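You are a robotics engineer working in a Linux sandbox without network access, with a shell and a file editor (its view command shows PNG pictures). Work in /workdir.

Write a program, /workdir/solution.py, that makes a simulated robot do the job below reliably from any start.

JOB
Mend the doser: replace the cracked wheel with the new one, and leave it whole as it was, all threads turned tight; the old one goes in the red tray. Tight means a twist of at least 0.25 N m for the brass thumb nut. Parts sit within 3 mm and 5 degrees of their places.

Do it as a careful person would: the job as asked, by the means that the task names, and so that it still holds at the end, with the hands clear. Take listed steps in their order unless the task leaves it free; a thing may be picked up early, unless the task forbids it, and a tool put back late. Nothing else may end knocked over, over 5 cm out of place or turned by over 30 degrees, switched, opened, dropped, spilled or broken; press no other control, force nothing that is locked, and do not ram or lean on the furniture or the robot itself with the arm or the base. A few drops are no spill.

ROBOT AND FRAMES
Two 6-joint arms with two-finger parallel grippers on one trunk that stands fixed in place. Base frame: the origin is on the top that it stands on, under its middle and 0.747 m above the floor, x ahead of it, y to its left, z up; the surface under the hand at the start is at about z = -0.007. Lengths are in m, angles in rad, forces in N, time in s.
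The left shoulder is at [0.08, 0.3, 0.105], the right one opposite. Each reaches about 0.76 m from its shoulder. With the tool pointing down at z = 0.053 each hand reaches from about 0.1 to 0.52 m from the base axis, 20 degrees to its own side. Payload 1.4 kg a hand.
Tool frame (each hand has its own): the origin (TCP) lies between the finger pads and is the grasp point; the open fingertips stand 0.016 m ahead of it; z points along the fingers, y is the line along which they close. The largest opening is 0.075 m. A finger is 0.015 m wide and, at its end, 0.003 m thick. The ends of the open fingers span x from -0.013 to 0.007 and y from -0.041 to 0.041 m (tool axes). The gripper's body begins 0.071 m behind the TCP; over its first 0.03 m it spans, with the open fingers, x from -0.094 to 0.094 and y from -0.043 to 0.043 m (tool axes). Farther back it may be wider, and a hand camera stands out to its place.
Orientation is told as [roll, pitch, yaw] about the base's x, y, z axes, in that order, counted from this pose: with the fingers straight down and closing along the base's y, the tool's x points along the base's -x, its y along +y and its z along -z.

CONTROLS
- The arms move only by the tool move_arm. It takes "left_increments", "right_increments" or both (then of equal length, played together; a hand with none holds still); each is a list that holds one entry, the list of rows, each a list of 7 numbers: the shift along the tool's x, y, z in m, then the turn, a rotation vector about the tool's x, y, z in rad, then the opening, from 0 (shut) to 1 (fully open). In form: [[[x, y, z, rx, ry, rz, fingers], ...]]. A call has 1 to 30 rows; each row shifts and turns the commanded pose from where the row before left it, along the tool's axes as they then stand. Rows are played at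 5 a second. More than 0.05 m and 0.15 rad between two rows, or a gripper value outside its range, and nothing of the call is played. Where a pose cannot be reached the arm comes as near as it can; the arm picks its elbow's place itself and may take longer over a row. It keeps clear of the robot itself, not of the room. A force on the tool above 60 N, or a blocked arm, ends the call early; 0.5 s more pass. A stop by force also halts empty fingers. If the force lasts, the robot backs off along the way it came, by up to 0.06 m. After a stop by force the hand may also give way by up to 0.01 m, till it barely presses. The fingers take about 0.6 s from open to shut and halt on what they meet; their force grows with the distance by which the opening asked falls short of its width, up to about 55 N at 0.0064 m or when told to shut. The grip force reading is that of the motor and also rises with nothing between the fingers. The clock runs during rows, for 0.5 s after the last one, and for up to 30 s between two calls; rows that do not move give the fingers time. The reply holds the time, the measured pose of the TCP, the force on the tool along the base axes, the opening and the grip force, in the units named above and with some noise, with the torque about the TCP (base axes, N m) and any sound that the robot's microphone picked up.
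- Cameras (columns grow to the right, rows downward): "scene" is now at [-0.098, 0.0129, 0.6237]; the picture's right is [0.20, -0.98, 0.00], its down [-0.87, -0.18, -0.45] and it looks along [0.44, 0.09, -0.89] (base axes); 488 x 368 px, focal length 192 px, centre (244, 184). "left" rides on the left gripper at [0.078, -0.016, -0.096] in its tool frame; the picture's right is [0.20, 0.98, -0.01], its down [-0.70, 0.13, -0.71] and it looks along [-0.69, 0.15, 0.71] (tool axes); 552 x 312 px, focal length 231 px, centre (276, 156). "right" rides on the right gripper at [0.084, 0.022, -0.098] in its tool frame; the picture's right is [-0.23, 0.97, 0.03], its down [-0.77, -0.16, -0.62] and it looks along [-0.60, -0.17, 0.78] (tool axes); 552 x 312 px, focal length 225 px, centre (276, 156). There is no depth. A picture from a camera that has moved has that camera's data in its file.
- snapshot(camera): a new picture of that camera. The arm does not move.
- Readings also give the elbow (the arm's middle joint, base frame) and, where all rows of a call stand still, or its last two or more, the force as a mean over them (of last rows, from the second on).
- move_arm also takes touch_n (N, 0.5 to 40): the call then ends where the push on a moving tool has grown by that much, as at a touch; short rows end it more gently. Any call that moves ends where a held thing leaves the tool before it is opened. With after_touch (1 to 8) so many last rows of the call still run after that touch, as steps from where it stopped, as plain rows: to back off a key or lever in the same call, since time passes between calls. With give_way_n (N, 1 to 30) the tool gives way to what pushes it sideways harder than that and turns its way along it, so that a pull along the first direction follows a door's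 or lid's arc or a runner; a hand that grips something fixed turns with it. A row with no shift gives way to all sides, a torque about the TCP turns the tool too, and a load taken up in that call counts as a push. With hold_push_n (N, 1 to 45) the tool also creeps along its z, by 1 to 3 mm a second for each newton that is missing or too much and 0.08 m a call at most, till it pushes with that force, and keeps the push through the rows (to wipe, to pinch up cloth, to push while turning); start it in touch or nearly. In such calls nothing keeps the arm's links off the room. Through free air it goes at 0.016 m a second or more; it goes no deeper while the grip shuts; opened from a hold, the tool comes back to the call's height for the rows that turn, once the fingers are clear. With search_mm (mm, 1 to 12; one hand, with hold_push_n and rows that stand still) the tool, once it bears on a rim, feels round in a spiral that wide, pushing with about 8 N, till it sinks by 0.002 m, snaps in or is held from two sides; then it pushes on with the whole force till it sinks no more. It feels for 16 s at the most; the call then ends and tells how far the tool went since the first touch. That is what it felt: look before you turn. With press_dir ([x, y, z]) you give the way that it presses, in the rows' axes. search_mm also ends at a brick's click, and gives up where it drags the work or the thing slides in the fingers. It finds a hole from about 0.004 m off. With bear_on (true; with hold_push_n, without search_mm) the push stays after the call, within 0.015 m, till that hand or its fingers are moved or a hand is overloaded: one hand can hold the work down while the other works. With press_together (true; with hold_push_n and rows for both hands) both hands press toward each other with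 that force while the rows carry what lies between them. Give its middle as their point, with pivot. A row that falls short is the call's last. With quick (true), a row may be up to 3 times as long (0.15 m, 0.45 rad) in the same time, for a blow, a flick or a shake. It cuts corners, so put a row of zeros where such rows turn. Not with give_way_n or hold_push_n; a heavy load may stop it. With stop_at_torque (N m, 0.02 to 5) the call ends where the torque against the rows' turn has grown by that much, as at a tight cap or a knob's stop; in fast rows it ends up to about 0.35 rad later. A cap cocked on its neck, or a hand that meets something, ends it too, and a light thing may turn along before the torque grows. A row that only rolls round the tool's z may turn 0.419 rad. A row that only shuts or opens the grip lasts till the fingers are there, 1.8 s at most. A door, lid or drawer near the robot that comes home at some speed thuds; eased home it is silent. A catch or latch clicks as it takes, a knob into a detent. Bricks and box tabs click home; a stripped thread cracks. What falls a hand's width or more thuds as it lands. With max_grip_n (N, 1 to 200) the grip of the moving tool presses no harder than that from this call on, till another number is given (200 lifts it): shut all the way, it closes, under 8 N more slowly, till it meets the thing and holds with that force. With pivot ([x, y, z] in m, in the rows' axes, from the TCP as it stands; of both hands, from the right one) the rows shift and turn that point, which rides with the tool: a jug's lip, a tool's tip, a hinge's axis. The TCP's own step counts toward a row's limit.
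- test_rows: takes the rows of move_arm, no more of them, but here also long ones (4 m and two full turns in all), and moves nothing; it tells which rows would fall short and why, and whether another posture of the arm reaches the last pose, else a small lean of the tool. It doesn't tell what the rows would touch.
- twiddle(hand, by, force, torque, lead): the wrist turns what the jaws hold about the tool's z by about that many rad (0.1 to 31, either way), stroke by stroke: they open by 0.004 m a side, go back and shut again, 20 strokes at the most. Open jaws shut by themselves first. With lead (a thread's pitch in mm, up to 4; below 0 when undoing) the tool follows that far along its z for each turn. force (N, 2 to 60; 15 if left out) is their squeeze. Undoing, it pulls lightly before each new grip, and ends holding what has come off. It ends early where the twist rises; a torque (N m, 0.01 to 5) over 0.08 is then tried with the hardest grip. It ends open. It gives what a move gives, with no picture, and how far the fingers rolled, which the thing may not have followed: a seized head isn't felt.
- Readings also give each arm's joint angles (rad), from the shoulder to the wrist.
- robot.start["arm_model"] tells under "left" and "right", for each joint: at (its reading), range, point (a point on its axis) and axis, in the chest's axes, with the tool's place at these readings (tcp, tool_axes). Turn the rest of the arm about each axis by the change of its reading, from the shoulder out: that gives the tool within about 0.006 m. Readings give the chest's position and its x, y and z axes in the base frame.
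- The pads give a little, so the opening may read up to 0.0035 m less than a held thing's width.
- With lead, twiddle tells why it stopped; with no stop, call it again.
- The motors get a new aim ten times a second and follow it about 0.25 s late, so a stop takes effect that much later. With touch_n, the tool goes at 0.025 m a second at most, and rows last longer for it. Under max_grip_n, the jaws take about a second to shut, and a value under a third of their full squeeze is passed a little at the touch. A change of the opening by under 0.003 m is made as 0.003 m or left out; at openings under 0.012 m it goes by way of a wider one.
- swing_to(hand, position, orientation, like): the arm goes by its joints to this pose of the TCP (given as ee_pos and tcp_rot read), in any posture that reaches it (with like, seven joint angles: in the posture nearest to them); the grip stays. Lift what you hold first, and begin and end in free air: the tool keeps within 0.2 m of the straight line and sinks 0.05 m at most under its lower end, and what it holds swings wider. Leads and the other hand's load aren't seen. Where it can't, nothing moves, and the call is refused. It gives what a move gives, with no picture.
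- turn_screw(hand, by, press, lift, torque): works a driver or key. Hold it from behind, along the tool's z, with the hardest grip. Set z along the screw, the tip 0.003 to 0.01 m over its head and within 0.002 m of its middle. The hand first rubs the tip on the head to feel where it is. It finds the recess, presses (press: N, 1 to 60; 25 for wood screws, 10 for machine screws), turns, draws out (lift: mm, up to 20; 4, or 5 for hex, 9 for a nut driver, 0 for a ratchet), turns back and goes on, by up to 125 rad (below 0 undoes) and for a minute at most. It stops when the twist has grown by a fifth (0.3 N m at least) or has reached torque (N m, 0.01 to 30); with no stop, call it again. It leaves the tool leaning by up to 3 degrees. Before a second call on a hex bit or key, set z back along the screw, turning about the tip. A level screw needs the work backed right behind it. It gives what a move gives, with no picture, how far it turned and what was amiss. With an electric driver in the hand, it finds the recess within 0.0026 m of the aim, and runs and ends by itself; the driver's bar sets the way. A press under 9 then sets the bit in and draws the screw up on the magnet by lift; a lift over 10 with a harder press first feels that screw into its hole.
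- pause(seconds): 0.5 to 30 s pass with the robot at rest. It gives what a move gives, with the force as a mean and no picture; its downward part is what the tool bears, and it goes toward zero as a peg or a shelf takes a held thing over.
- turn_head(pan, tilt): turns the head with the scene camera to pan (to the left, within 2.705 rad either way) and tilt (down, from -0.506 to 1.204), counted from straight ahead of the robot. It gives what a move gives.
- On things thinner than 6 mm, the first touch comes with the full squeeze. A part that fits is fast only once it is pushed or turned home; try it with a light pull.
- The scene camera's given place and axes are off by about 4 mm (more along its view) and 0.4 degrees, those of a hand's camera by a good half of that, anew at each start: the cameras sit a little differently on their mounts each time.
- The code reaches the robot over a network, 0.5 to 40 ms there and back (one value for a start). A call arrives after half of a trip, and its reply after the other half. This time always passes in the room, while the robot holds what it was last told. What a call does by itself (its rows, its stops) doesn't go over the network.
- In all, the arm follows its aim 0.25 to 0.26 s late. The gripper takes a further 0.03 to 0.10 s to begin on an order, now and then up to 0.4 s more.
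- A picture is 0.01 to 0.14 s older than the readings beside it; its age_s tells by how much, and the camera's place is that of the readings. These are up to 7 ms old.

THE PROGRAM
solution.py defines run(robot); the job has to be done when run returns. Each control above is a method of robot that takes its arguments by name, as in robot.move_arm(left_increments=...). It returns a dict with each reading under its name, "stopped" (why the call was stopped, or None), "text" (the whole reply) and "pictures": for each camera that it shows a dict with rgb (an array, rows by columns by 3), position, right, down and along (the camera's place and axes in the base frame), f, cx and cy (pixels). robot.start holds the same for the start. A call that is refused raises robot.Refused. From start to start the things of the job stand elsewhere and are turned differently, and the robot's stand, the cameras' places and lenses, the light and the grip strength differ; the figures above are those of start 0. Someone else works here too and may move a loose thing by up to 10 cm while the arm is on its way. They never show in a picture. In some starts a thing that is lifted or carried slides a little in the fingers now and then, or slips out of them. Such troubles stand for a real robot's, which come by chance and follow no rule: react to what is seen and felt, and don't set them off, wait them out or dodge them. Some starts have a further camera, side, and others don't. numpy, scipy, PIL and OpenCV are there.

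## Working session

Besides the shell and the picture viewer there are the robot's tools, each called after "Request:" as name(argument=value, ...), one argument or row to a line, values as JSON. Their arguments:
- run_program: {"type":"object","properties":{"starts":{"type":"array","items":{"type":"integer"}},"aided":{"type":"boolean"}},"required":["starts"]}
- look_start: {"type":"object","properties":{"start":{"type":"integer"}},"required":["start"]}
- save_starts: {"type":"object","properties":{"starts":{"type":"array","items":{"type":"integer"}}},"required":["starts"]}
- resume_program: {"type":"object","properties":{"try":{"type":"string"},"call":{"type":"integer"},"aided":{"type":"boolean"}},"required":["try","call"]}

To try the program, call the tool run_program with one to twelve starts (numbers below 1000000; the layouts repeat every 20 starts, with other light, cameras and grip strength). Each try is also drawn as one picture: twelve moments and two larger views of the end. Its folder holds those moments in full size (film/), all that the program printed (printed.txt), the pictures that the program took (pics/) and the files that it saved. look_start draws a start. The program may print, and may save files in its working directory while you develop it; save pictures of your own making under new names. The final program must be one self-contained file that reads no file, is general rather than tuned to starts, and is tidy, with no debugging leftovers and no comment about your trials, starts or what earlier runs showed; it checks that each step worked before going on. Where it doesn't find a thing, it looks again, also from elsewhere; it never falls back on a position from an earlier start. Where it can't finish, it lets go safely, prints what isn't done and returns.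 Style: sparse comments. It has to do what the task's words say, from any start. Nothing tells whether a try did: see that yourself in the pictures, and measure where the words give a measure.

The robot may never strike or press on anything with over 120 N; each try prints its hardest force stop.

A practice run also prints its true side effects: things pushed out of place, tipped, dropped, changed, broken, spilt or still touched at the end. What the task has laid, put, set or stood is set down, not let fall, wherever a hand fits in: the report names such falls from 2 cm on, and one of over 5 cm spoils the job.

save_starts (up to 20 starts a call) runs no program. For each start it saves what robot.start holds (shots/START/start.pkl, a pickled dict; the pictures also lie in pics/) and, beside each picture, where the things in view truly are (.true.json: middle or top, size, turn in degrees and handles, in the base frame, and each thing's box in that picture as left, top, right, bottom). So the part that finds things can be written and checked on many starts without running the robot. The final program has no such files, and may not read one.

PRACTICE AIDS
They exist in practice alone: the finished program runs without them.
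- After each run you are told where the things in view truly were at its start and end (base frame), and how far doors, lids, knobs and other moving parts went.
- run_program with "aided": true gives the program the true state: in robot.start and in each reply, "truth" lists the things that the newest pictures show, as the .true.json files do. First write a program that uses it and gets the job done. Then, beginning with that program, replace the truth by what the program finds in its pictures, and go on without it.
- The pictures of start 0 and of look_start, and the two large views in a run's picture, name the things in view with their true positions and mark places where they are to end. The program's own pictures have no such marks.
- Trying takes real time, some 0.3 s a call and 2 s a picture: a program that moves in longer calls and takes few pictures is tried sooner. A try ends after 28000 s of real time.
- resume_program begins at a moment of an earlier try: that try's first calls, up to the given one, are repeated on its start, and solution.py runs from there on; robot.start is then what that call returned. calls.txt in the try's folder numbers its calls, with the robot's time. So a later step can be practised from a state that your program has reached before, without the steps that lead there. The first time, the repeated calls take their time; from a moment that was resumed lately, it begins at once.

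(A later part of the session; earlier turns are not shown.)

```bash
cd /workdir && cat dev/vis0.py dev/fitwheel.py dev/sheet.py summ.py; cat dev/lib1.py
```

```text
from kin import *
import cv2
from scipy.optimize import least_squares
from scipy.ndimage import map_coordinates
class Cam:
    def __init__(s,pic):
        s.rgb=pic['rgb']; s.t=np.array(pic['position']); s.R=Rot.from_matrix(np.array([pic['right'],pic['down'],pic['along']]).T).as_matrix()
        s.f=pic['f']; s.c=np.array([pic['cx'],pic['cy']])-0.5
        s.img=cv2.GaussianBlur(s.rgb.astype(np.float32),(0,0),0.7)
    def moved(s,x,about=None):
        c=object.__new__(Cam); c.__dict__.update(s.__dict__)
        D=rv(x[3:6]); o=s.t if about is None else about
        c.R=D@s.R; c.t=D@(s.t-o)+o+x[:3]; return c
    def proj(s,P):
        Q=(P-s.t)@s.R; return Q[...,:2]/Q[...,2:]*s.f+s.c
    def ray(s,uv):
        uv=np.asarray(uv,float); return np.concatenate([(uv-s.c)/s.f,np.ones(uv.shape[:-1]+(1,))],-1)@s.R.T
    def onz(s,uv,z):
        d=s.ray(uv); return s.t+d*((z-s.t[2])/d[...,2:])
def ring(c,r,n):
    a=np.arange(n)*2*np.pi/n; u=np.c_[np.cos(a),np.sin(a),0*a]
    return np.array(c)+r*u, np.c_[-u[:,1],u[:,0],0*a]
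def sides(c,r,z0,z1,eye,n):
    d=eye[:2]-c[:2]; L=np.linalg.norm(d); a=np.arctan2(d[1],d[0]); b=np.arccos(min(r/L,1))
    z=np.linspace(z0,z1,n+2)[1:-1]
    P=np.vstack([np.c_[np.full(n,c[0]+r*np.cos(a+k*b)),np.full(n,c[1]+r*np.sin(a+k*b)),z] for k in(-1,1)])
    return P,np.tile([0,0,1.],(2*n,1))
def hidden(P,eye,solids):
    h=np.zeros(len(P),bool); D=eye-P
    for c,r,z0,z1 in solids:
        ta=np.clip((z0+2e-4-P[:,2])/D[:,2],0,1); tb=np.clip((z1-2e-4-P[:,2])/D[:,2],0,1)
        o=P[:,:2]-c[:2]; t=np.clip(-(o*D[:,:2]).sum(1)/(D[:,:2]**2).sum(1),ta,tb)
        h|=(tb>ta)&(np.linalg.norm(o+t[:,None]*D[:,:2],axis=1)<r-2e-4)
    return h
def cat(L): return np.vstack([a for a,b in L]),np.vstack([b for a,b in L])
def search(cam,P,T,reach):
    uv=cam.proj(P); t=cam.proj(P+T*1e-4)-uv; t/=np.linalg.norm(t,axis=1)[:,None]+1e-12; n=np.c_[t[:,1],-t[:,0]]
    k=np.arange(-reach-1,reach+1.01,0.5)
    prof=0
    for o in(-1,0,1):
        g=(uv[:,None]+n[:,None]*k[None,:,None]+o*t[:,None]).astype(np.float32)
        prof=prof+cv2.remap(cam.img,g[...,0],g[...,1],cv2.INTER_CUBIC,borderMode=cv2.BORDER_REPLICATE)/3
    G=np.linalg.norm(prof[:,2:]-prof[:,:-2],axis=2); k=k[1:-1]
    pk=(G[:,1:-1]>=G[:,2:])&(G[:,1:-1]>G[:,:-2])
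    sc=np.sqrt(G[:,1:-1])*pk*np.exp(-0.5*(k[1:-1]/reach)**2); j=sc.argmax(1)+1; i=np.arange(len(P))
    a,b,c=G[i,j-1],G[i,j],G[i,j+1]; off=k[j]+0.25*(a-c)/np.minimum(a-2*b+c,-1e-6)
    H,W=cam.img.shape[:2]
    ok=(sc.max(1)>0)&(b>5)&(uv[:,0]>3)&(uv[:,0]<W-4)&(uv[:,1]>3)&(uv[:,1]<H-4)
    return uv+n*np.where(ok,off,0)[:,None],n,ok
def draw(cam,P,S=2,col=(0,255,255),im=None):
    if im is None: im=cv2.resize(cam.rgb,None,fx=S,fy=S,interpolation=cv2.INTER_CUBIC)
    for u in cam.proj(P):
        x,y=((u+0.5)*S).astype(int)
        if 0<=x<im.shape[1]-1 and 0<=y<im.shape[0]-1: im[y-1:y+1,x-1:x+1]=col
    return im
from vis0 import *
from PIL import Image
L=pickle.load(open('../runs/004_start11/snaps.pkl','rb'))
C=np.array([0.3,-0.279,-0.007])
def wheel(g,eye):
    R,t,rh,h,rb,rr,ro,ph=g
    z=lambda v:C+[0,0,v]
    E=[ring(z(t),R,60),ring(z(0),R,60),ring(z(h),rh,24),ring(z(h),rb,12),sides(C,rh,C[2]+t,C[2]+h,eye,4)]
    E+=[ring(z(t)+rr*np.array([np.cos(ph+k*np.pi/3),np.sin(ph+k*np.pi/3),0]),ro,16) for k in range(6)]
    P,T=cat(E); return P,T,[(C,R,C[2],C[2]+t),(C,rh,C[2]+t,C[2]+h)]
idx=[5,6,7,8,9,10,11,12,13,14,15]
cams=[Cam(L[i]['pic']) for i in idx]; tcp=[np.array(L[i]['last']['right_ee_pos']) for i in idx]
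g=np.array([0.0535,0.012,0.0105,0.034,0.0048,0.038,0.009,0.02]); X=np.zeros((len(idx),6))
for j,c in enumerate(cams):
    hsv=cv2.cvtColor(c.rgb,cv2.COLOR_RGB2HSV); m=((hsv[...,0]>15)&(hsv[...,0]<35)&(hsv[...,1]>170)).astype(np.uint8)
    cn=max(cv2.findContours(m,cv2.RETR_EXTERNAL,cv2.CHAIN_APPROX_NONE)[0],key=len)[:,0]
    Q=c.onz(cn,0.0)[:,:2]; (x,y),r=cv2.minEnclosingCircle((Q*1000).astype(np.float32)); X[j,:2]=C[:2]-np.array([x,y])/1000
for it,reach in enumerate([12,10,8,6,5,4,3,3,2,2,2]):
    obs=[]
    for c,x,o in zip(cams,X,tcp):
        cc=c.moved(x,o); P,T,S=wheel(g,cc.t); uv,n,ok=search(cc,P,T,reach); ok&=~hidden(P,cc.t,S); obs.append((uv,n,ok))
    def res(v):
        gg=np.r_[0.0535,v[:7]]; r=[(v[:7]-g[1:])*(1e5 if it<5 else 1)]
        for c,x,o,(uv,n,ok) in zip(cams,v[7:].reshape(-1,6),tcp,obs):
            cc=c.moved(x,o); P,_,_=wheel(gg,cc.t); r.append(((cc.proj(P)-uv)*n).sum(1)[ok]); r.append(x/[.01,.01,.01,.1,.1,.1])
        return np.concatenate(r)
    s=least_squares(res,np.r_[g[1:],X.ravel()],loss='cauchy',f_scale=reach/4,x_scale='jac',max_nfev=4)
    g[1:]=s.x[:7]; X=s.x[7:].reshape(-1,6)
print(g*1000,np.median(abs(s.fun)))
for i,x in zip(idx,X): print(i,(x[:3]*1000).round(1),np.degrees(x[3:]).round(2),L[i]['last']['right_joint angles'])
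ims=[]
for j in (1,5,7,9):
    cc=cams[j].moved(X[j],tcp[j]); P,T,S=wheel(g,cc.t); im=draw(cc,P[~hidden(P,cc.t,S)],1.5); ims.append(draw(cams[j],P,1.5,(255,0,255),im))
Image.fromarray(np.vstack([np.hstack(ims[:2]),np.hstack(ims[2:])])).save('../pics/z.png')
import sys,glob
from PIL import Image, ImageDraw
def sheet(files,out,cols=3,scale=1.0,crop=None):
    ims=[]
    for f in files:
        m=Image.open(f).convert('RGB')
        if crop: m=m.crop(crop)
        m=m.resize((int(m.width*scale),int(m.height*scale)),Image.LANCZOS); ImageDraw.Draw(m).text((2,2),f.split('/')[-1],fill=(0,255,255)); ims.append(m)
    w=max(m.width for m in ims);h=max(m.height for m in ims)
    W=Image.new('RGB',(w*cols,h*((len(ims)+cols-1)//cols)))
    for i,m in enumerate(ims): W.paste(m,(w*(i%cols),h*(i//cols)))
    W.save(out)
if __name__=='__main__':
    sheet(sys.argv[4:],sys.argv[1],int(sys.argv[2]),float(sys.argv[3]))
import pickle, json, glob, numpy as np
from PIL import Image
np.set_printoptions(precision=3,suppress=True)
ims=[]
for i in range(20):
    s=pickle.load(open(f'shots/{i}/start.pkl','rb'))
    print('==',i, 'head' , s.get('head pan, tilt'), 'L',s['left_ee_pos'],'R',s['right_ee_pos'], s['left_tcp_rot'], s['right_tcp_rot'])
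    for c,p in s['pictures'].items():
        if c in('scene','side'): print('   ',c,p['position'],p['along'],p['f'],p['rgb'].shape)
        else: print('   ',c,p['f'],p['rgb'].shape)
    th={}
    for f in glob.glob(f'shots/{i}/pics/*.true.json'):
        for t in json.load(open(f))['things']:
            if 'centre' in t: th[(t['name'],tuple(t['centre']))]=t
    for k,t in sorted(th.items()): print('       ',t['name'],t['centre'],t['size'],t['yaw'],t['tilt'],t['foot_top_z'])
    ims.append(Image.fromarray(s['pictures']['scene']['rgb']).resize((488,368)))
W=Image.new('RGB',(488*4,368*5))
for i,m in enumerate(ims): W.paste(m,(488*(i%4),368*(i//4)))
W.save('pics/all_scene.png')
class Arm1(Arm):
    off=np.zeros(3); drot=np.eye(3); quiet=True
    def raw(s,p,R,g=None,step=0.03,turn=0.12,hold=0,n=None,**kw):
        if g is not None: s.g=g
        w=lg(s.R.T@R)
        n=n or max(1,int(np.ceil(max(np.linalg.norm(p-s.p)/step,np.linalg.norm(w)/turn))))
        rows=[];Rc=s.R.copy()
        for i in range(n):
            rows.append([*(Rc.T@(p-s.p)/n),*(w/n),s.g]); Rc=Rc@rv(w/n)
        rows+=[[0,0,0,0,0,0,s.g]]*hold
        for i in range(0,len(rows),30):
            s.last=s.r.move_arm(**{s.side+'_increments':[[list(map(float,r)) for r in rows[i:i+30]]]},**kw)
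        s.p,s.R=p,R
        s.tr.append((s.p,s.R,{k:v for k,v in s.last.items() if k.startswith(s.side) or k in('clock','stopped')}))
        return s.last
    tr=[]
    def show(s,tag=''):
        p,R=s.meas(); L=s.last; k=s.side
        extra=[l for l in L['text'].split('\n') if not l.startswith(('left_','right_','chest','head','clock')) and 'joints allow' not in l]
        print(tag,'true~',(p+s.off).round(4),'lag',((p-s.p)*1000).round(1),np.degrees(lg(R@s.R.T)).round(1),'F',L[k+'_force'],'T',L[k+'_wrist_torque'],'w',L[k+'_gripper_width'],L[k+'_grasp_force'],'q6',s.q()[5],'t',L['clock'],L['stopped'],extra)
    def settle(s,p,R,it=6,tol=0.0005,v=False):
        p=np.array(p)-s.off; R=s.drot.T@R
        s.raw(p,R); E=[]
        for i in range(it):
            pm,Rm=s.meas(); e=p-pm; w=lg(R@Rm.T); E.append('%.1f/%.1f'%(np.linalg.norm(e)*1000,np.degrees(np.linalg.norm(w))))
            if np.linalg.norm(e)<tol and np.linalg.norm(w)<0.01: break
            s.raw(s.p+e,rv(w*0.7)@s.R)
        if v: print(E)
    def sync(s): s.p,s.R=s.meas()
def truth(r,names=None):
    for t in r['truth']:
        if 'centre' in t and t['name']!='leaflet' and (names is None or any(n in t['name'] for n in names)): print('     ',t['name'],t['centre'],t['yaw'],t['tilt'])
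```

Request:
run_program(
  starts=[2,4,6,7,8,9,10,11],
  aided=true,
)

```text
start 2: the program ran to its end; ended at 18 s after 34 calls; force stops 0; side effects: none; picture: runs/011_start2/film.png
truly, at the start (base frame, m): new wheel middle [0.177, 0.238, 0.012], turned -133.0 degrees; doser cover middle [0.348, 0.234, 0.091], turned -129.0 degrees; brass thumb nut middle [0.396, 0.293, 0.076], turned -129.0 degrees; brass thumb nut middle [0.299, 0.175, 0.076], turned -129.0 degrees; black doser knob middle [0.347, 0.234, 0.097], turned -129.0 degrees; cracked wheel middle [0.347, 0.234, 0.068], turned -129.0 degrees; red tray top [0.482, 0.469, 0.0], turned -133.0 degrees; red tray middle [0.482, 0.469, 0.008], turned -133.0 degrees; leaflet middle [0.651, 0.121, 0.135], turned -146.0 degrees
truly, at the end (base frame, m): new wheel middle [0.177, 0.238, 0.012], turned -133.0 degrees; doser cover middle [0.348, 0.234, 0.091], turned -129.0 degrees; brass thumb nut middle [0.299, 0.175, 0.076], turned -129.0 degrees; black doser knob middle [0.347, 0.234, 0.097], turned -129.0 degrees; cracked wheel middle [0.347, 0.234, 0.068], turned -129.0 degrees; red tray middle [0.482, 0.469, 0.008], turned -133.0 degrees

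start 4: the program ran to its end; ended at 22 s after 38 calls; force stops 0; side effects: none; picture: runs/011_start4/film.png
truly, at the start (base frame, m): new wheel middle [0.092, 0.093, 0.016], turned -44.0 degrees; doser cover middle [0.299, 0.166, 0.092], turned -132.0 degrees; brass thumb nut middle [0.348, 0.221, 0.078], turned -132.0 degrees; brass thumb nut middle [0.249, 0.111, 0.078], turned -132.0 degrees; black doser knob middle [0.299, 0.166, 0.098], turned -132.0 degrees; cracked wheel middle [0.299, 0.166, 0.07], turned -132.0 degrees; red tray top [0.478, 0.385, 0.004], turned -121.0 degrees; red tray middle [0.478, 0.385, 0.012], turned -121.0 degrees; leaflet middle [0.602, -0.017, 0.13], turned -125.0 degrees
truly, at the end (base frame, m): new wheel middle [0.092, 0.093, 0.016], turned -44.0 degrees; doser cover middle [0.299, 0.166, 0.092], turned -132.0 degrees; brass thumb nut middle [0.249, 0.111, 0.078], turned -132.0 degrees; red tray top [0.478, 0.385, 0.004], turned -121.0 degrees

start 6: the program ran to its end; ended at 22 s after 38 calls; force stops 0; side effects: none; picture: runs/011_start6/film.png
truly, at the start (base frame, m): new wheel middle [0.106, -0.11, 0.01], turned -8.0 degrees; doser cover middle [0.378, 0.149, 0.091], turned -136.0 degrees; brass thumb nut middle [0.434, 0.205, 0.076], turned -136.0 degrees; brass thumb nut middle [0.322, 0.095, 0.076], turned -136.0 degrees; black doser knob middle [0.378, 0.15, 0.097], turned -136.0 degrees; cracked wheel middle [0.378, 0.15, 0.067], turned -136.0 degrees; red tray top [0.545, 0.34, -0.002], turned -130.0 degrees; red tray middle [0.545, 0.34, 0.006], turned -130.0 degrees; leaflet middle [0.528, -0.153, 0.127], turned -129.0 degrees
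truly, at the end (base frame, m): new wheel middle [0.106, -0.11, 0.01], turned -8.0 degrees; doser cover middle [0.378, 0.149, 0.091], turned -136.0 degrees; red tray top [0.545, 0.34, -0.002], turned -130.0 degrees; leaflet middle [0.528, -0.153, 0.127], turned -129.0 degrees

start 7: the program ran to its end; ended at 21 s after 38 calls; force stops 0; side effects: none; picture: runs/011_start7/film.png
truly, at the start (base frame, m): doser cover middle [0.308, 0.166, 0.09], turned -137.0 degrees; brass thumb nut middle [0.364, 0.219, 0.075], turned -137.0 degrees; cracked wheel middle [0.307, 0.166, 0.066], turned -137.0 degrees; red tray top [0.474, 0.396, -0.002], turned -147.0 degrees; red tray middle [0.474, 0.396, 0.006], turned -147.0 degrees; leaflet middle [0.597, 0.036, 0.118], turned -134.0 degrees
truly, at the end (base frame, m): new wheel middle [0.118, 0.074, 0.01], turned -137.0 degrees; doser cover middle [0.308, 0.166, 0.09], turned -137.0 degrees; brass thumb nut middle [0.364, 0.219, 0.075], turned -137.0 degrees; cracked wheel middle [0.307, 0.166, 0.066], turned -137.0 degrees; red tray top [0.474, 0.396, -0.002], turned -147.0 degrees

start 8: the program ran to its end; ended at 22 s after 38 calls; force stops 0; side effects: none; picture: runs/011_start8/film.png
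truly, at the start (base frame, m): new wheel middle [0.154, -0.039, 0.009], turned -30.0 degrees; doser cover middle [0.368, 0.219, 0.085], turned -139.0 degrees; brass thumb nut middle [0.424, 0.268, 0.071], turned -139.0 degrees; brass thumb nut middle [0.311, 0.171, 0.071], turned -139.0 degrees; black doser knob middle [0.368, 0.22, 0.091], turned -139.0 degrees; cracked wheel middle [0.368, 0.22, 0.063], turned -139.0 degrees; red tray middle [0.543, 0.44, 0.006], turned -140.0 degrees; leaflet middle [0.637, -0.025, 0.126], turned -141.0 degrees
truly, at the end (base frame, m): new wheel middle [0.154, -0.039, 0.009], turned -30.0 degrees; doser cover middle [0.368, 0.219, 0.085], turned -139.0 degrees; brass thumb nut middle [0.311, 0.171, 0.071], turned -139.0 degrees; black doser knob middle [0.368, 0.22, 0.091], turned -139.0 degrees; cracked wheel middle [0.368, 0.22, 0.063], turned -139.0 degrees

start 9: the program ran to its end; ended at 22 s after 38 calls; force stops 0; side effects: none; picture: runs/011_start9/film.png
truly, at the start (base frame, m): new wheel middle [0.359, -0.249, 0.01], turned -87.0 degrees; doser cover middle [0.312, -0.069, 0.089], turned -86.0 degrees; red tray top [0.277, 0.207, -0.003], turned -75.0 degrees; red tray middle [0.277, 0.207, 0.006], turned -75.0 degrees; leaflet middle [0.609, -0.011, 0.123], turned -84.0 degrees
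truly, at the end (base frame, m): new wheel middle [0.359, -0.249, 0.01], turned -87.0 degrees; doser cover middle [0.312, -0.069, 0.089], turned -86.0 degrees; red tray top [0.277, 0.207, -0.003], turned -75.0 degrees; red tray middle [0.277, 0.207, 0.006], turned -75.0 degrees; leaflet middle [0.609, -0.011, 0.123], turned -84.0 degrees

start 10: the program ran to its end; ended at 19 s after 34 calls; force stops 0; side effects: none; picture: runs/011_start10/film.png
truly, at the start (base frame, m): doser cover middle [0.314, -0.095, 0.091], turned -88.0 degrees; cracked wheel middle [0.314, -0.095, 0.067], turned -88.0 degrees; red tray middle [0.268, 0.157, 0.004], turned -96.0 degrees; leaflet middle [0.651, -0.033, 0.122], turned -84.0 degrees
truly, at the end (base frame, m): new wheel middle [0.158, -0.207, 0.009], turned 93.0 degrees; doser cover middle [0.314, -0.095, 0.091], turned -88.0 degrees; brass thumb nut middle [0.311, -0.015, 0.076], turned -88.0 degrees; brass thumb nut middle [0.317, -0.175, 0.076], turned -88.0 degrees; black doser knob middle [0.314, -0.095, 0.097], turned -88.0 degrees; cracked wheel middle [0.314, -0.095, 0.067], turned -88.0 degrees; red tray middle [0.268, 0.157, 0.004], turned -96.0 degrees

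start 11: the program ran to its end; ended at 22 s after 38 calls; force stops 0; side effects: none; picture: runs/011_start11/film.png
truly, at the start (base frame, m): new wheel middle [0.3, -0.279, 0.01], turned 91.0 degrees; doser cover middle [0.313, -0.068, 0.092], turned -85.0 degrees; brass thumb nut middle [0.306, 0.012, 0.077], turned -85.0 degrees; brass thumb nut middle [0.319, -0.148, 0.077], turned -85.0 degrees; black doser knob middle [0.313, -0.068, 0.099], turned -85.0 degrees; cracked wheel middle [0.313, -0.068, 0.068], turned -85.0 degrees; red tray top [0.264, 0.181, -0.003], turned -81.0 degrees; red tray middle [0.264, 0.181, 0.006], turned -81.0 degrees; leaflet middle [0.598, -0.022, 0.132], turned -94.0 degrees
truly, at the end (base frame, m): new wheel middle [0.3, -0.279, 0.01], turned 91.0 degrees; doser cover middle [0.313, -0.068, 0.092], turned -85.0 degrees; brass thumb nut middle [0.306, 0.012, 0.077], turned -85.0 degrees; brass thumb nut middle [0.319, -0.148, 0.077], turned -85.0 degrees; black doser knob middle [0.313, -0.068, 0.099], turned -85.0 degrees; cracked wheel middle [0.313, -0.068, 0.068], turned -85.0 degrees; red tray top [0.264, 0.181, -0.003], turned -81.0 degrees; red tray middle [0.264, 0.181, 0.006], turned -81.0 degrees; leaflet middle [0.598, -0.022, 0.132], turned -94.0 degrees
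```

Request:
run_program(
  starts=[12,13,14,15,16,17,18,19],
  aided=true,
)

```text
start 12: the program ran to its end; ended at 22 s after 38 calls; force stops 0; side effects: none; picture: runs/012_start12/film.png
truly, at the start (base frame, m): doser cover middle [0.38, 0.162, 0.089], turned -141.0 degrees; brass thumb nut middle [0.438, 0.211, 0.075], turned -141.0 degrees; black doser knob middle [0.379, 0.163, 0.096], turned -141.0 degrees; cracked wheel middle [0.379, 0.163, 0.067], turned -141.0 degrees; red tray top [0.564, 0.38, -0.001], turned -146.0 degrees; red tray middle [0.564, 0.38, 0.007], turned -146.0 degrees; leaflet middle [0.647, -0.019, 0.119], turned -138.0 degrees
truly, at the end (base frame, m): new wheel middle [0.116, -0.113, 0.011], turned 164.0 degrees; doser cover middle [0.38, 0.162, 0.089], turned -141.0 degrees; brass thumb nut middle [0.32, 0.114, 0.075], turned -141.0 degrees; cracked wheel middle [0.379, 0.163, 0.067], turned -141.0 degrees

start 13: the program ran to its end; ended at 22 s after 38 calls; force stops 0; side effects: none; picture: runs/012_start13/film.png
truly, at the start (base frame, m): doser cover middle [0.321, 0.164, 0.089], turned -138.0 degrees; brass thumb nut middle [0.377, 0.215, 0.075], turned -138.0 degrees; cracked wheel middle [0.32, 0.164, 0.066], turned -138.0 degrees; red tray middle [0.519, 0.382, 0.008], turned -147.0 degrees; leaflet middle [0.597, -0.019, 0.128], turned -124.0 degrees
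truly, at the end (base frame, m): new wheel middle [0.184, -0.025, 0.011], turned -68.0 degrees; doser cover middle [0.321, 0.164, 0.089], turned -138.0 degrees; brass thumb nut middle [0.264, 0.114, 0.075], turned -138.0 degrees; cracked wheel middle [0.32, 0.164, 0.066], turned -138.0 degrees; leaflet middle [0.597, -0.019, 0.128], turned -124.0 degrees

start 14: the program ran to its end; ended at 22 s after 38 calls; force stops 0; side effects: none; picture: runs/012_start14/film.png
truly, at the start (base frame, m): new wheel middle [0.201, -0.046, 0.016], turned 29.0 degrees; doser cover middle [0.3, 0.135, 0.097], turned -137.0 degrees; brass thumb nut middle [0.358, 0.189, 0.082], turned -137.0 degrees; brass thumb nut middle [0.242, 0.081, 0.082], turned -137.0 degrees; black doser knob middle [0.3, 0.135, 0.104], turned -137.0 degrees; cracked wheel middle [0.3, 0.135, 0.073], turned -137.0 degrees; red tray top [0.469, 0.368, 0.003], turned -135.0 degrees; red tray middle [0.469, 0.368, 0.011], turned -135.0 degrees; leaflet middle [0.563, -0.063, 0.122], turned -141.0 degrees
truly, at the end (base frame, m): new wheel middle [0.201, -0.046, 0.016], turned 29.0 degrees; doser cover middle [0.3, 0.135, 0.097], turned -137.0 degrees; brass thumb nut middle [0.242, 0.081, 0.082], turned -137.0 degrees; black doser knob middle [0.3, 0.135, 0.104], turned -137.0 degrees; cracked wheel middle [0.3, 0.135, 0.073], turned -137.0 degrees; leaflet middle [0.563, -0.063, 0.122], turned -141.0 degrees

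start 15: the program ran to its end; ended at 22 s after 38 calls; force stops 0; side effects: none; picture: runs/012_start15/film.png
truly, at the start (base frame, m): new wheel middle [0.175, -0.033, 0.013], turned -115.0 degrees; doser cover middle [0.306, 0.103, 0.089], turned -137.0 degrees; brass thumb nut middle [0.36, 0.155, 0.075], turned -137.0 degrees; black doser knob middle [0.306, 0.104, 0.095], turned -137.0 degrees; cracked wheel middle [0.306, 0.104, 0.067], turned -137.0 degrees; red tray top [0.48, 0.292, 0.001], turned -147.0 degrees; red tray middle [0.48, 0.292, 0.009], turned -147.0 degrees; leaflet middle [0.559, -0.068, 0.132], turned -130.0 degrees
truly, at the end (base frame, m): new wheel middle [0.175, -0.033, 0.013], turned -115.0 degrees; doser cover middle [0.306, 0.103, 0.089], turned -137.0 degrees; brass thumb nut middle [0.36, 0.155, 0.075], turned -137.0 degrees; brass thumb nut middle [0.251, 0.053, 0.075], turned -137.0 degrees; black doser knob middle [0.306, 0.104, 0.095], turned -137.0 degrees; cracked wheel middle [0.306, 0.104, 0.067], turned -137.0 degrees; red tray top [0.48, 0.292, 0.001], turned -147.0 degrees; leaflet middle [0.559, -0.068, 0.132], turned -130.0 degrees

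start 16: the program ran to its end; ended at 21 s after 38 calls; force stops 0; side effects: none; picture: runs/012_start16/film.png
truly, at the start (base frame, m): doser cover middle [0.343, 0.206, 0.09], turned -128.0 degrees; brass thumb nut middle [0.39, 0.265, 0.076], turned -128.0 degrees; black doser knob middle [0.343, 0.206, 0.097], turned -128.0 degrees; cracked wheel middle [0.343, 0.206, 0.068], turned -128.0 degrees; red tray top [0.492, 0.425, 0.001], turned -129.0 degrees; red tray middle [0.492, 0.425, 0.009], turned -129.0 degrees; leaflet middle [0.539, 0.03, 0.126], turned -149.0 degrees
truly, at the end (base frame, m): new wheel middle [0.193, 0.055, 0.013], turned 22.0 degrees; doser cover middle [0.343, 0.206, 0.09], turned -128.0 degrees; cracked wheel middle [0.343, 0.206, 0.068], turned -128.0 degrees; red tray top [0.492, 0.425, 0.001], turned -129.0 degrees; leaflet middle [0.539, 0.03, 0.126], turned -149.0 degrees; sealed noodle cup middle [0.13, -0.661, 0.307], turned -126.0 degrees

start 17: the program ran to its end; ended at 21 s after 38 calls; force stops 0; side effects: none; picture: runs/012_start17/film.png
truly, at the start (base frame, m): new wheel middle [0.395, -0.307, 0.009], turned -93.0 degrees; doser cover middle [0.281, -0.098, 0.089], turned -85.0 degrees; brass thumb nut middle [0.274, -0.02, 0.074], turned -85.0 degrees; brass thumb nut middle [0.288, -0.176, 0.074], turned -85.0 degrees; black doser knob middle [0.281, -0.098, 0.095], turned -85.0 degrees; cracked wheel middle [0.281, -0.098, 0.066], turned -85.0 degrees; red tray top [0.248, 0.187, -0.003], turned -80.0 degrees; red tray middle [0.248, 0.187, 0.005], turned -80.0 degrees; leaflet middle [0.573, -0.066, 0.121], turned -76.0 degrees
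truly, at the end (base frame, m): new wheel middle [0.395, -0.307, 0.009], turned -93.0 degrees; doser cover middle [0.281, -0.098, 0.089], turned -85.0 degrees; brass thumb nut middle [0.274, -0.02, 0.074], turned -85.0 degrees; brass thumb nut middle [0.288, -0.176, 0.074], turned -85.0 degrees; black doser knob middle [0.281, -0.098, 0.095], turned -85.0 degrees; cracked wheel middle [0.281, -0.098, 0.066], turned -85.0 degrees; red tray top [0.248, 0.187, -0.003], turned -80.0 degrees; red tray middle [0.248, 0.187, 0.005], turned -80.0 degrees; leaflet middle [0.573, -0.066, 0.121], turned -76.0 degrees

start 18: the program ran to its end; ended at 22 s after 38 calls; force stops 0; side effects: none; picture: runs/012_start18/film.png
truly, at the start (base frame, m): new wheel middle [0.306, -0.392, 0.007], turned 127.0 degrees; leaflet middle [0.574, -0.125, 0.125], turned -83.0 degrees
truly, at the end (base frame, m): new wheel middle [0.306, -0.392, 0.007], turned 127.0 degrees; red tray middle [0.22, 0.18, 0.003], turned -76.0 degrees; leaflet middle [0.574, -0.125, 0.125], turned -83.0 degrees

start 19: the program ran to its end; ended at 22 s after 38 calls; force stops 0; side effects: none; picture: runs/012_start19/film.png
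truly, at the start (base frame, m): new wheel middle [0.339, -0.438, 0.007], turned -7.0 degrees; doser cover middle [0.341, -0.097, 0.087], turned -84.0 degrees; brass thumb nut middle [0.349, -0.175, 0.073], turned -84.0 degrees; cracked wheel middle [0.341, -0.097, 0.064], turned -84.0 degrees; red tray top [0.298, 0.19, -0.006], turned -67.0 degrees; red tray middle [0.298, 0.19, 0.003], turned -67.0 degrees; leaflet middle [0.612, -0.082, 0.119], turned -66.0 degrees
truly, at the end (base frame, m): new wheel middle [0.339, -0.438, 0.007], turned -7.0 degrees; red tray top [0.298, 0.19, -0.006], turned -67.0 degrees; red tray middle [0.298, 0.19, 0.003], turned -67.0 degrees; leaflet middle [0.612, -0.082, 0.119], turned -66.0 degrees
```

```bash
cd /workdir && mkdir -p data && for i in $(seq 0 19); do cp runs/01[012]_start$i/data.pkl data/$i.pkl; done; ls -la data | head -5; cat > dev/show.py <<'E'
import pickle,sys,numpy as np,cv2
from PIL import Image
def grid(ims,cols,out,scale=1):
    ims=[cv2.resize(m,None,fx=scale,fy=scale,interpolation=cv2.INTER_AREA if scale<1 else cv2.INTER_CUBIC) for m in ims]
    h=max(m.shape[0] for m in ims); w=max(m.shape[1] for m in ims)
    W=np.zeros((h*((len(ims)+cols-1)//cols),w*cols,3),np.uint8)
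    for i,m in enumerate(ims):
        if m.ndim==2: m=np.dstack([m]*3)
        W[h*(i//cols):h*(i//cols)+m.shape[0],w*(i%cols):w*(i%cols)+m.shape[1]]=m
    Image.fromarray(W).save(out)
def label(m,t):
    m=m.copy(); cv2.putText(m,str(t),(4,22),0,0.7,(0,255,255),2); return m
def load(i): return pickle.load(open(f'/workdir/data/{i}.pkl','rb'))
E
cd dev && python3 -c "
from show import *
D=[load(i) for i in range(20)]
grid([label([e for e in d['log'] if e['tag']=='doser'][3]['pic']['rgb'],i) for i,d in enumerate(D)],4,'../pics/a.png',0.9)
grid([label(e['pic']['rgb'],e['tag']+e['side']) for e in D[6]['log']],4,'../pics/b.png',0.85)
for i,d in enumerate(D): print(i,sorted(d['things']),[ (p['f'],p['rgb'].shape[:2]) for p in d['start']['pictures'].values()])
"
```

```text
total 231512
drwxr-xr-x 2 agent agent     4096 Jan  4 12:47 .
drwxr-xr-x 9 agent agent     4096 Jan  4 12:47 ..
-rw-r--r-- 1 agent agent 11958150 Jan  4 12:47 0.pkl
-rw-r--r-- 1 agent agent 11952404 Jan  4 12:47 1.pkl
0 ['black doser knob', 'brass thumb nut', 'cracked wheel', 'doser cover', 'leaflet', 'new wheel', 'red tray'] [(231.1, (312, 552)), (224.7, (312, 552))]
1 ['black doser knob', 'brass thumb nut', 'cracked wheel', 'doser cover', 'leaflet', 'new wheel', 'red tray'] [(244.6, (312, 552)), (232.9, (312, 552))]
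2 ['black doser knob', 'brass thumb nut', 'cracked wheel', 'doser cover', 'leaflet', 'new wheel', 'red tray'] [(230.2, (312, 552)), (246.1, (312, 552))]
3 ['black doser knob', 'brass thumb nut', 'cracked wheel', 'doser cover', 'leaflet', 'new wheel', 'red tray', 'sealed noodle cup'] [(218.5, (312, 552)), (209.4, (312, 552))]
4 ['black doser knob', 'brass thumb nut', 'cracked wheel', 'doser cover', 'leaflet', 'new wheel', 'red tray'] [(256.7, (312, 552)), (246.3, (312, 552))]
5 ['black doser knob', 'brass thumb nut', 'cracked wheel', 'doser cover', 'leaflet', 'new wheel', 'red tray'] [(241.6, (312, 552)), (261.0, (312, 552))]
6 ['black doser knob', 'brass thumb nut', 'cracked wheel', 'doser cover', 'leaflet', 'new wheel', 'red tray'] [(226.1, (312, 552)), (215.5, (312, 552))]
7 ['black doser knob', 'brass thumb nut', 'cracked wheel', 'doser cover', 'leaflet', 'new wheel', 'red tray'] [(245.5, (312, 552)), (242.5, (312, 552))]
8 ['black doser knob', 'brass thumb nut', 'cracked wheel', 'doser cover', 'leaflet', 'new wheel', 'red tray'] [(241.6, (312, 552)), (212.3, (312, 552))]
9 ['black doser knob', 'brass thumb nut', 'cracked wheel', 'doser cover', 'leaflet', 'new wheel', 'red tray'] [(249.4, (312, 552)), (250.7, (312, 552))]
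10 ['black doser knob', 'brass thumb nut', 'cracked wheel', 'doser cover', 'leaflet', 'new wheel', 'red tray'] [(229.1, (312, 552)), (218.6, (312, 552))]
11 ['black doser knob', 'brass thumb nut', 'cracked wheel', 'doser cover', 'leaflet', 'new wheel', 'red tray'] [(241.8, (312, 552)), (233.0, (312, 552))]
12 ['black doser knob', 'brass thumb nut', 'cracked wheel', 'doser cover', 'leaflet', 'new wheel', 'red tray'] [(259.6, (312, 552)), (241.7, (312, 552))]
13 ['black doser knob', 'brass thumb nut', 'cracked wheel', 'doser cover', 'leaflet', 'new wheel', 'red tray'] [(260.2, (312, 552)), (215.6, (312, 552))]
14 ['black doser knob', 'brass thumb nut', 'cracked wheel', 'doser cover', 'leaflet', 'new wheel', 'red tray'] [(240.9, (312, 552)), (255.3, (312, 552))]
15 ['black doser knob', 'brass thumb nut', 'cracked wheel', 'doser cover', 'leaflet', 'new wheel', 'red tray'] [(228.4, (312, 552)), (212.6, (312, 552))]
16 ['black doser knob', 'brass thumb nut', 'cracked wheel', 'doser cover', 'leaflet', 'new wheel', 'red tray', 'sealed noodle cup'] [(215.3, (312, 552)), (263.4, (312, 552))]
17 ['black doser knob', 'brass thumb nut', 'cracked wheel', 'doser cover', 'leaflet', 'new wheel', 'red tray'] [(213.7, (312, 552)), (262.9, (312, 552))]
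18 ['black doser knob', 'brass thumb nut', 'cracked wheel', 'doser cover', 'leaflet', 'new wheel', 'red tray'] [(252.7, (312, 552)), (221.1, (312, 552))]
19 ['black doser knob', 'brass thumb nut', 'cracked wheel', 'doser cover', 'leaflet', 'new wheel', 'red tray'] [(243.1, (312, 552)), (226.7, (312, 552))]
```

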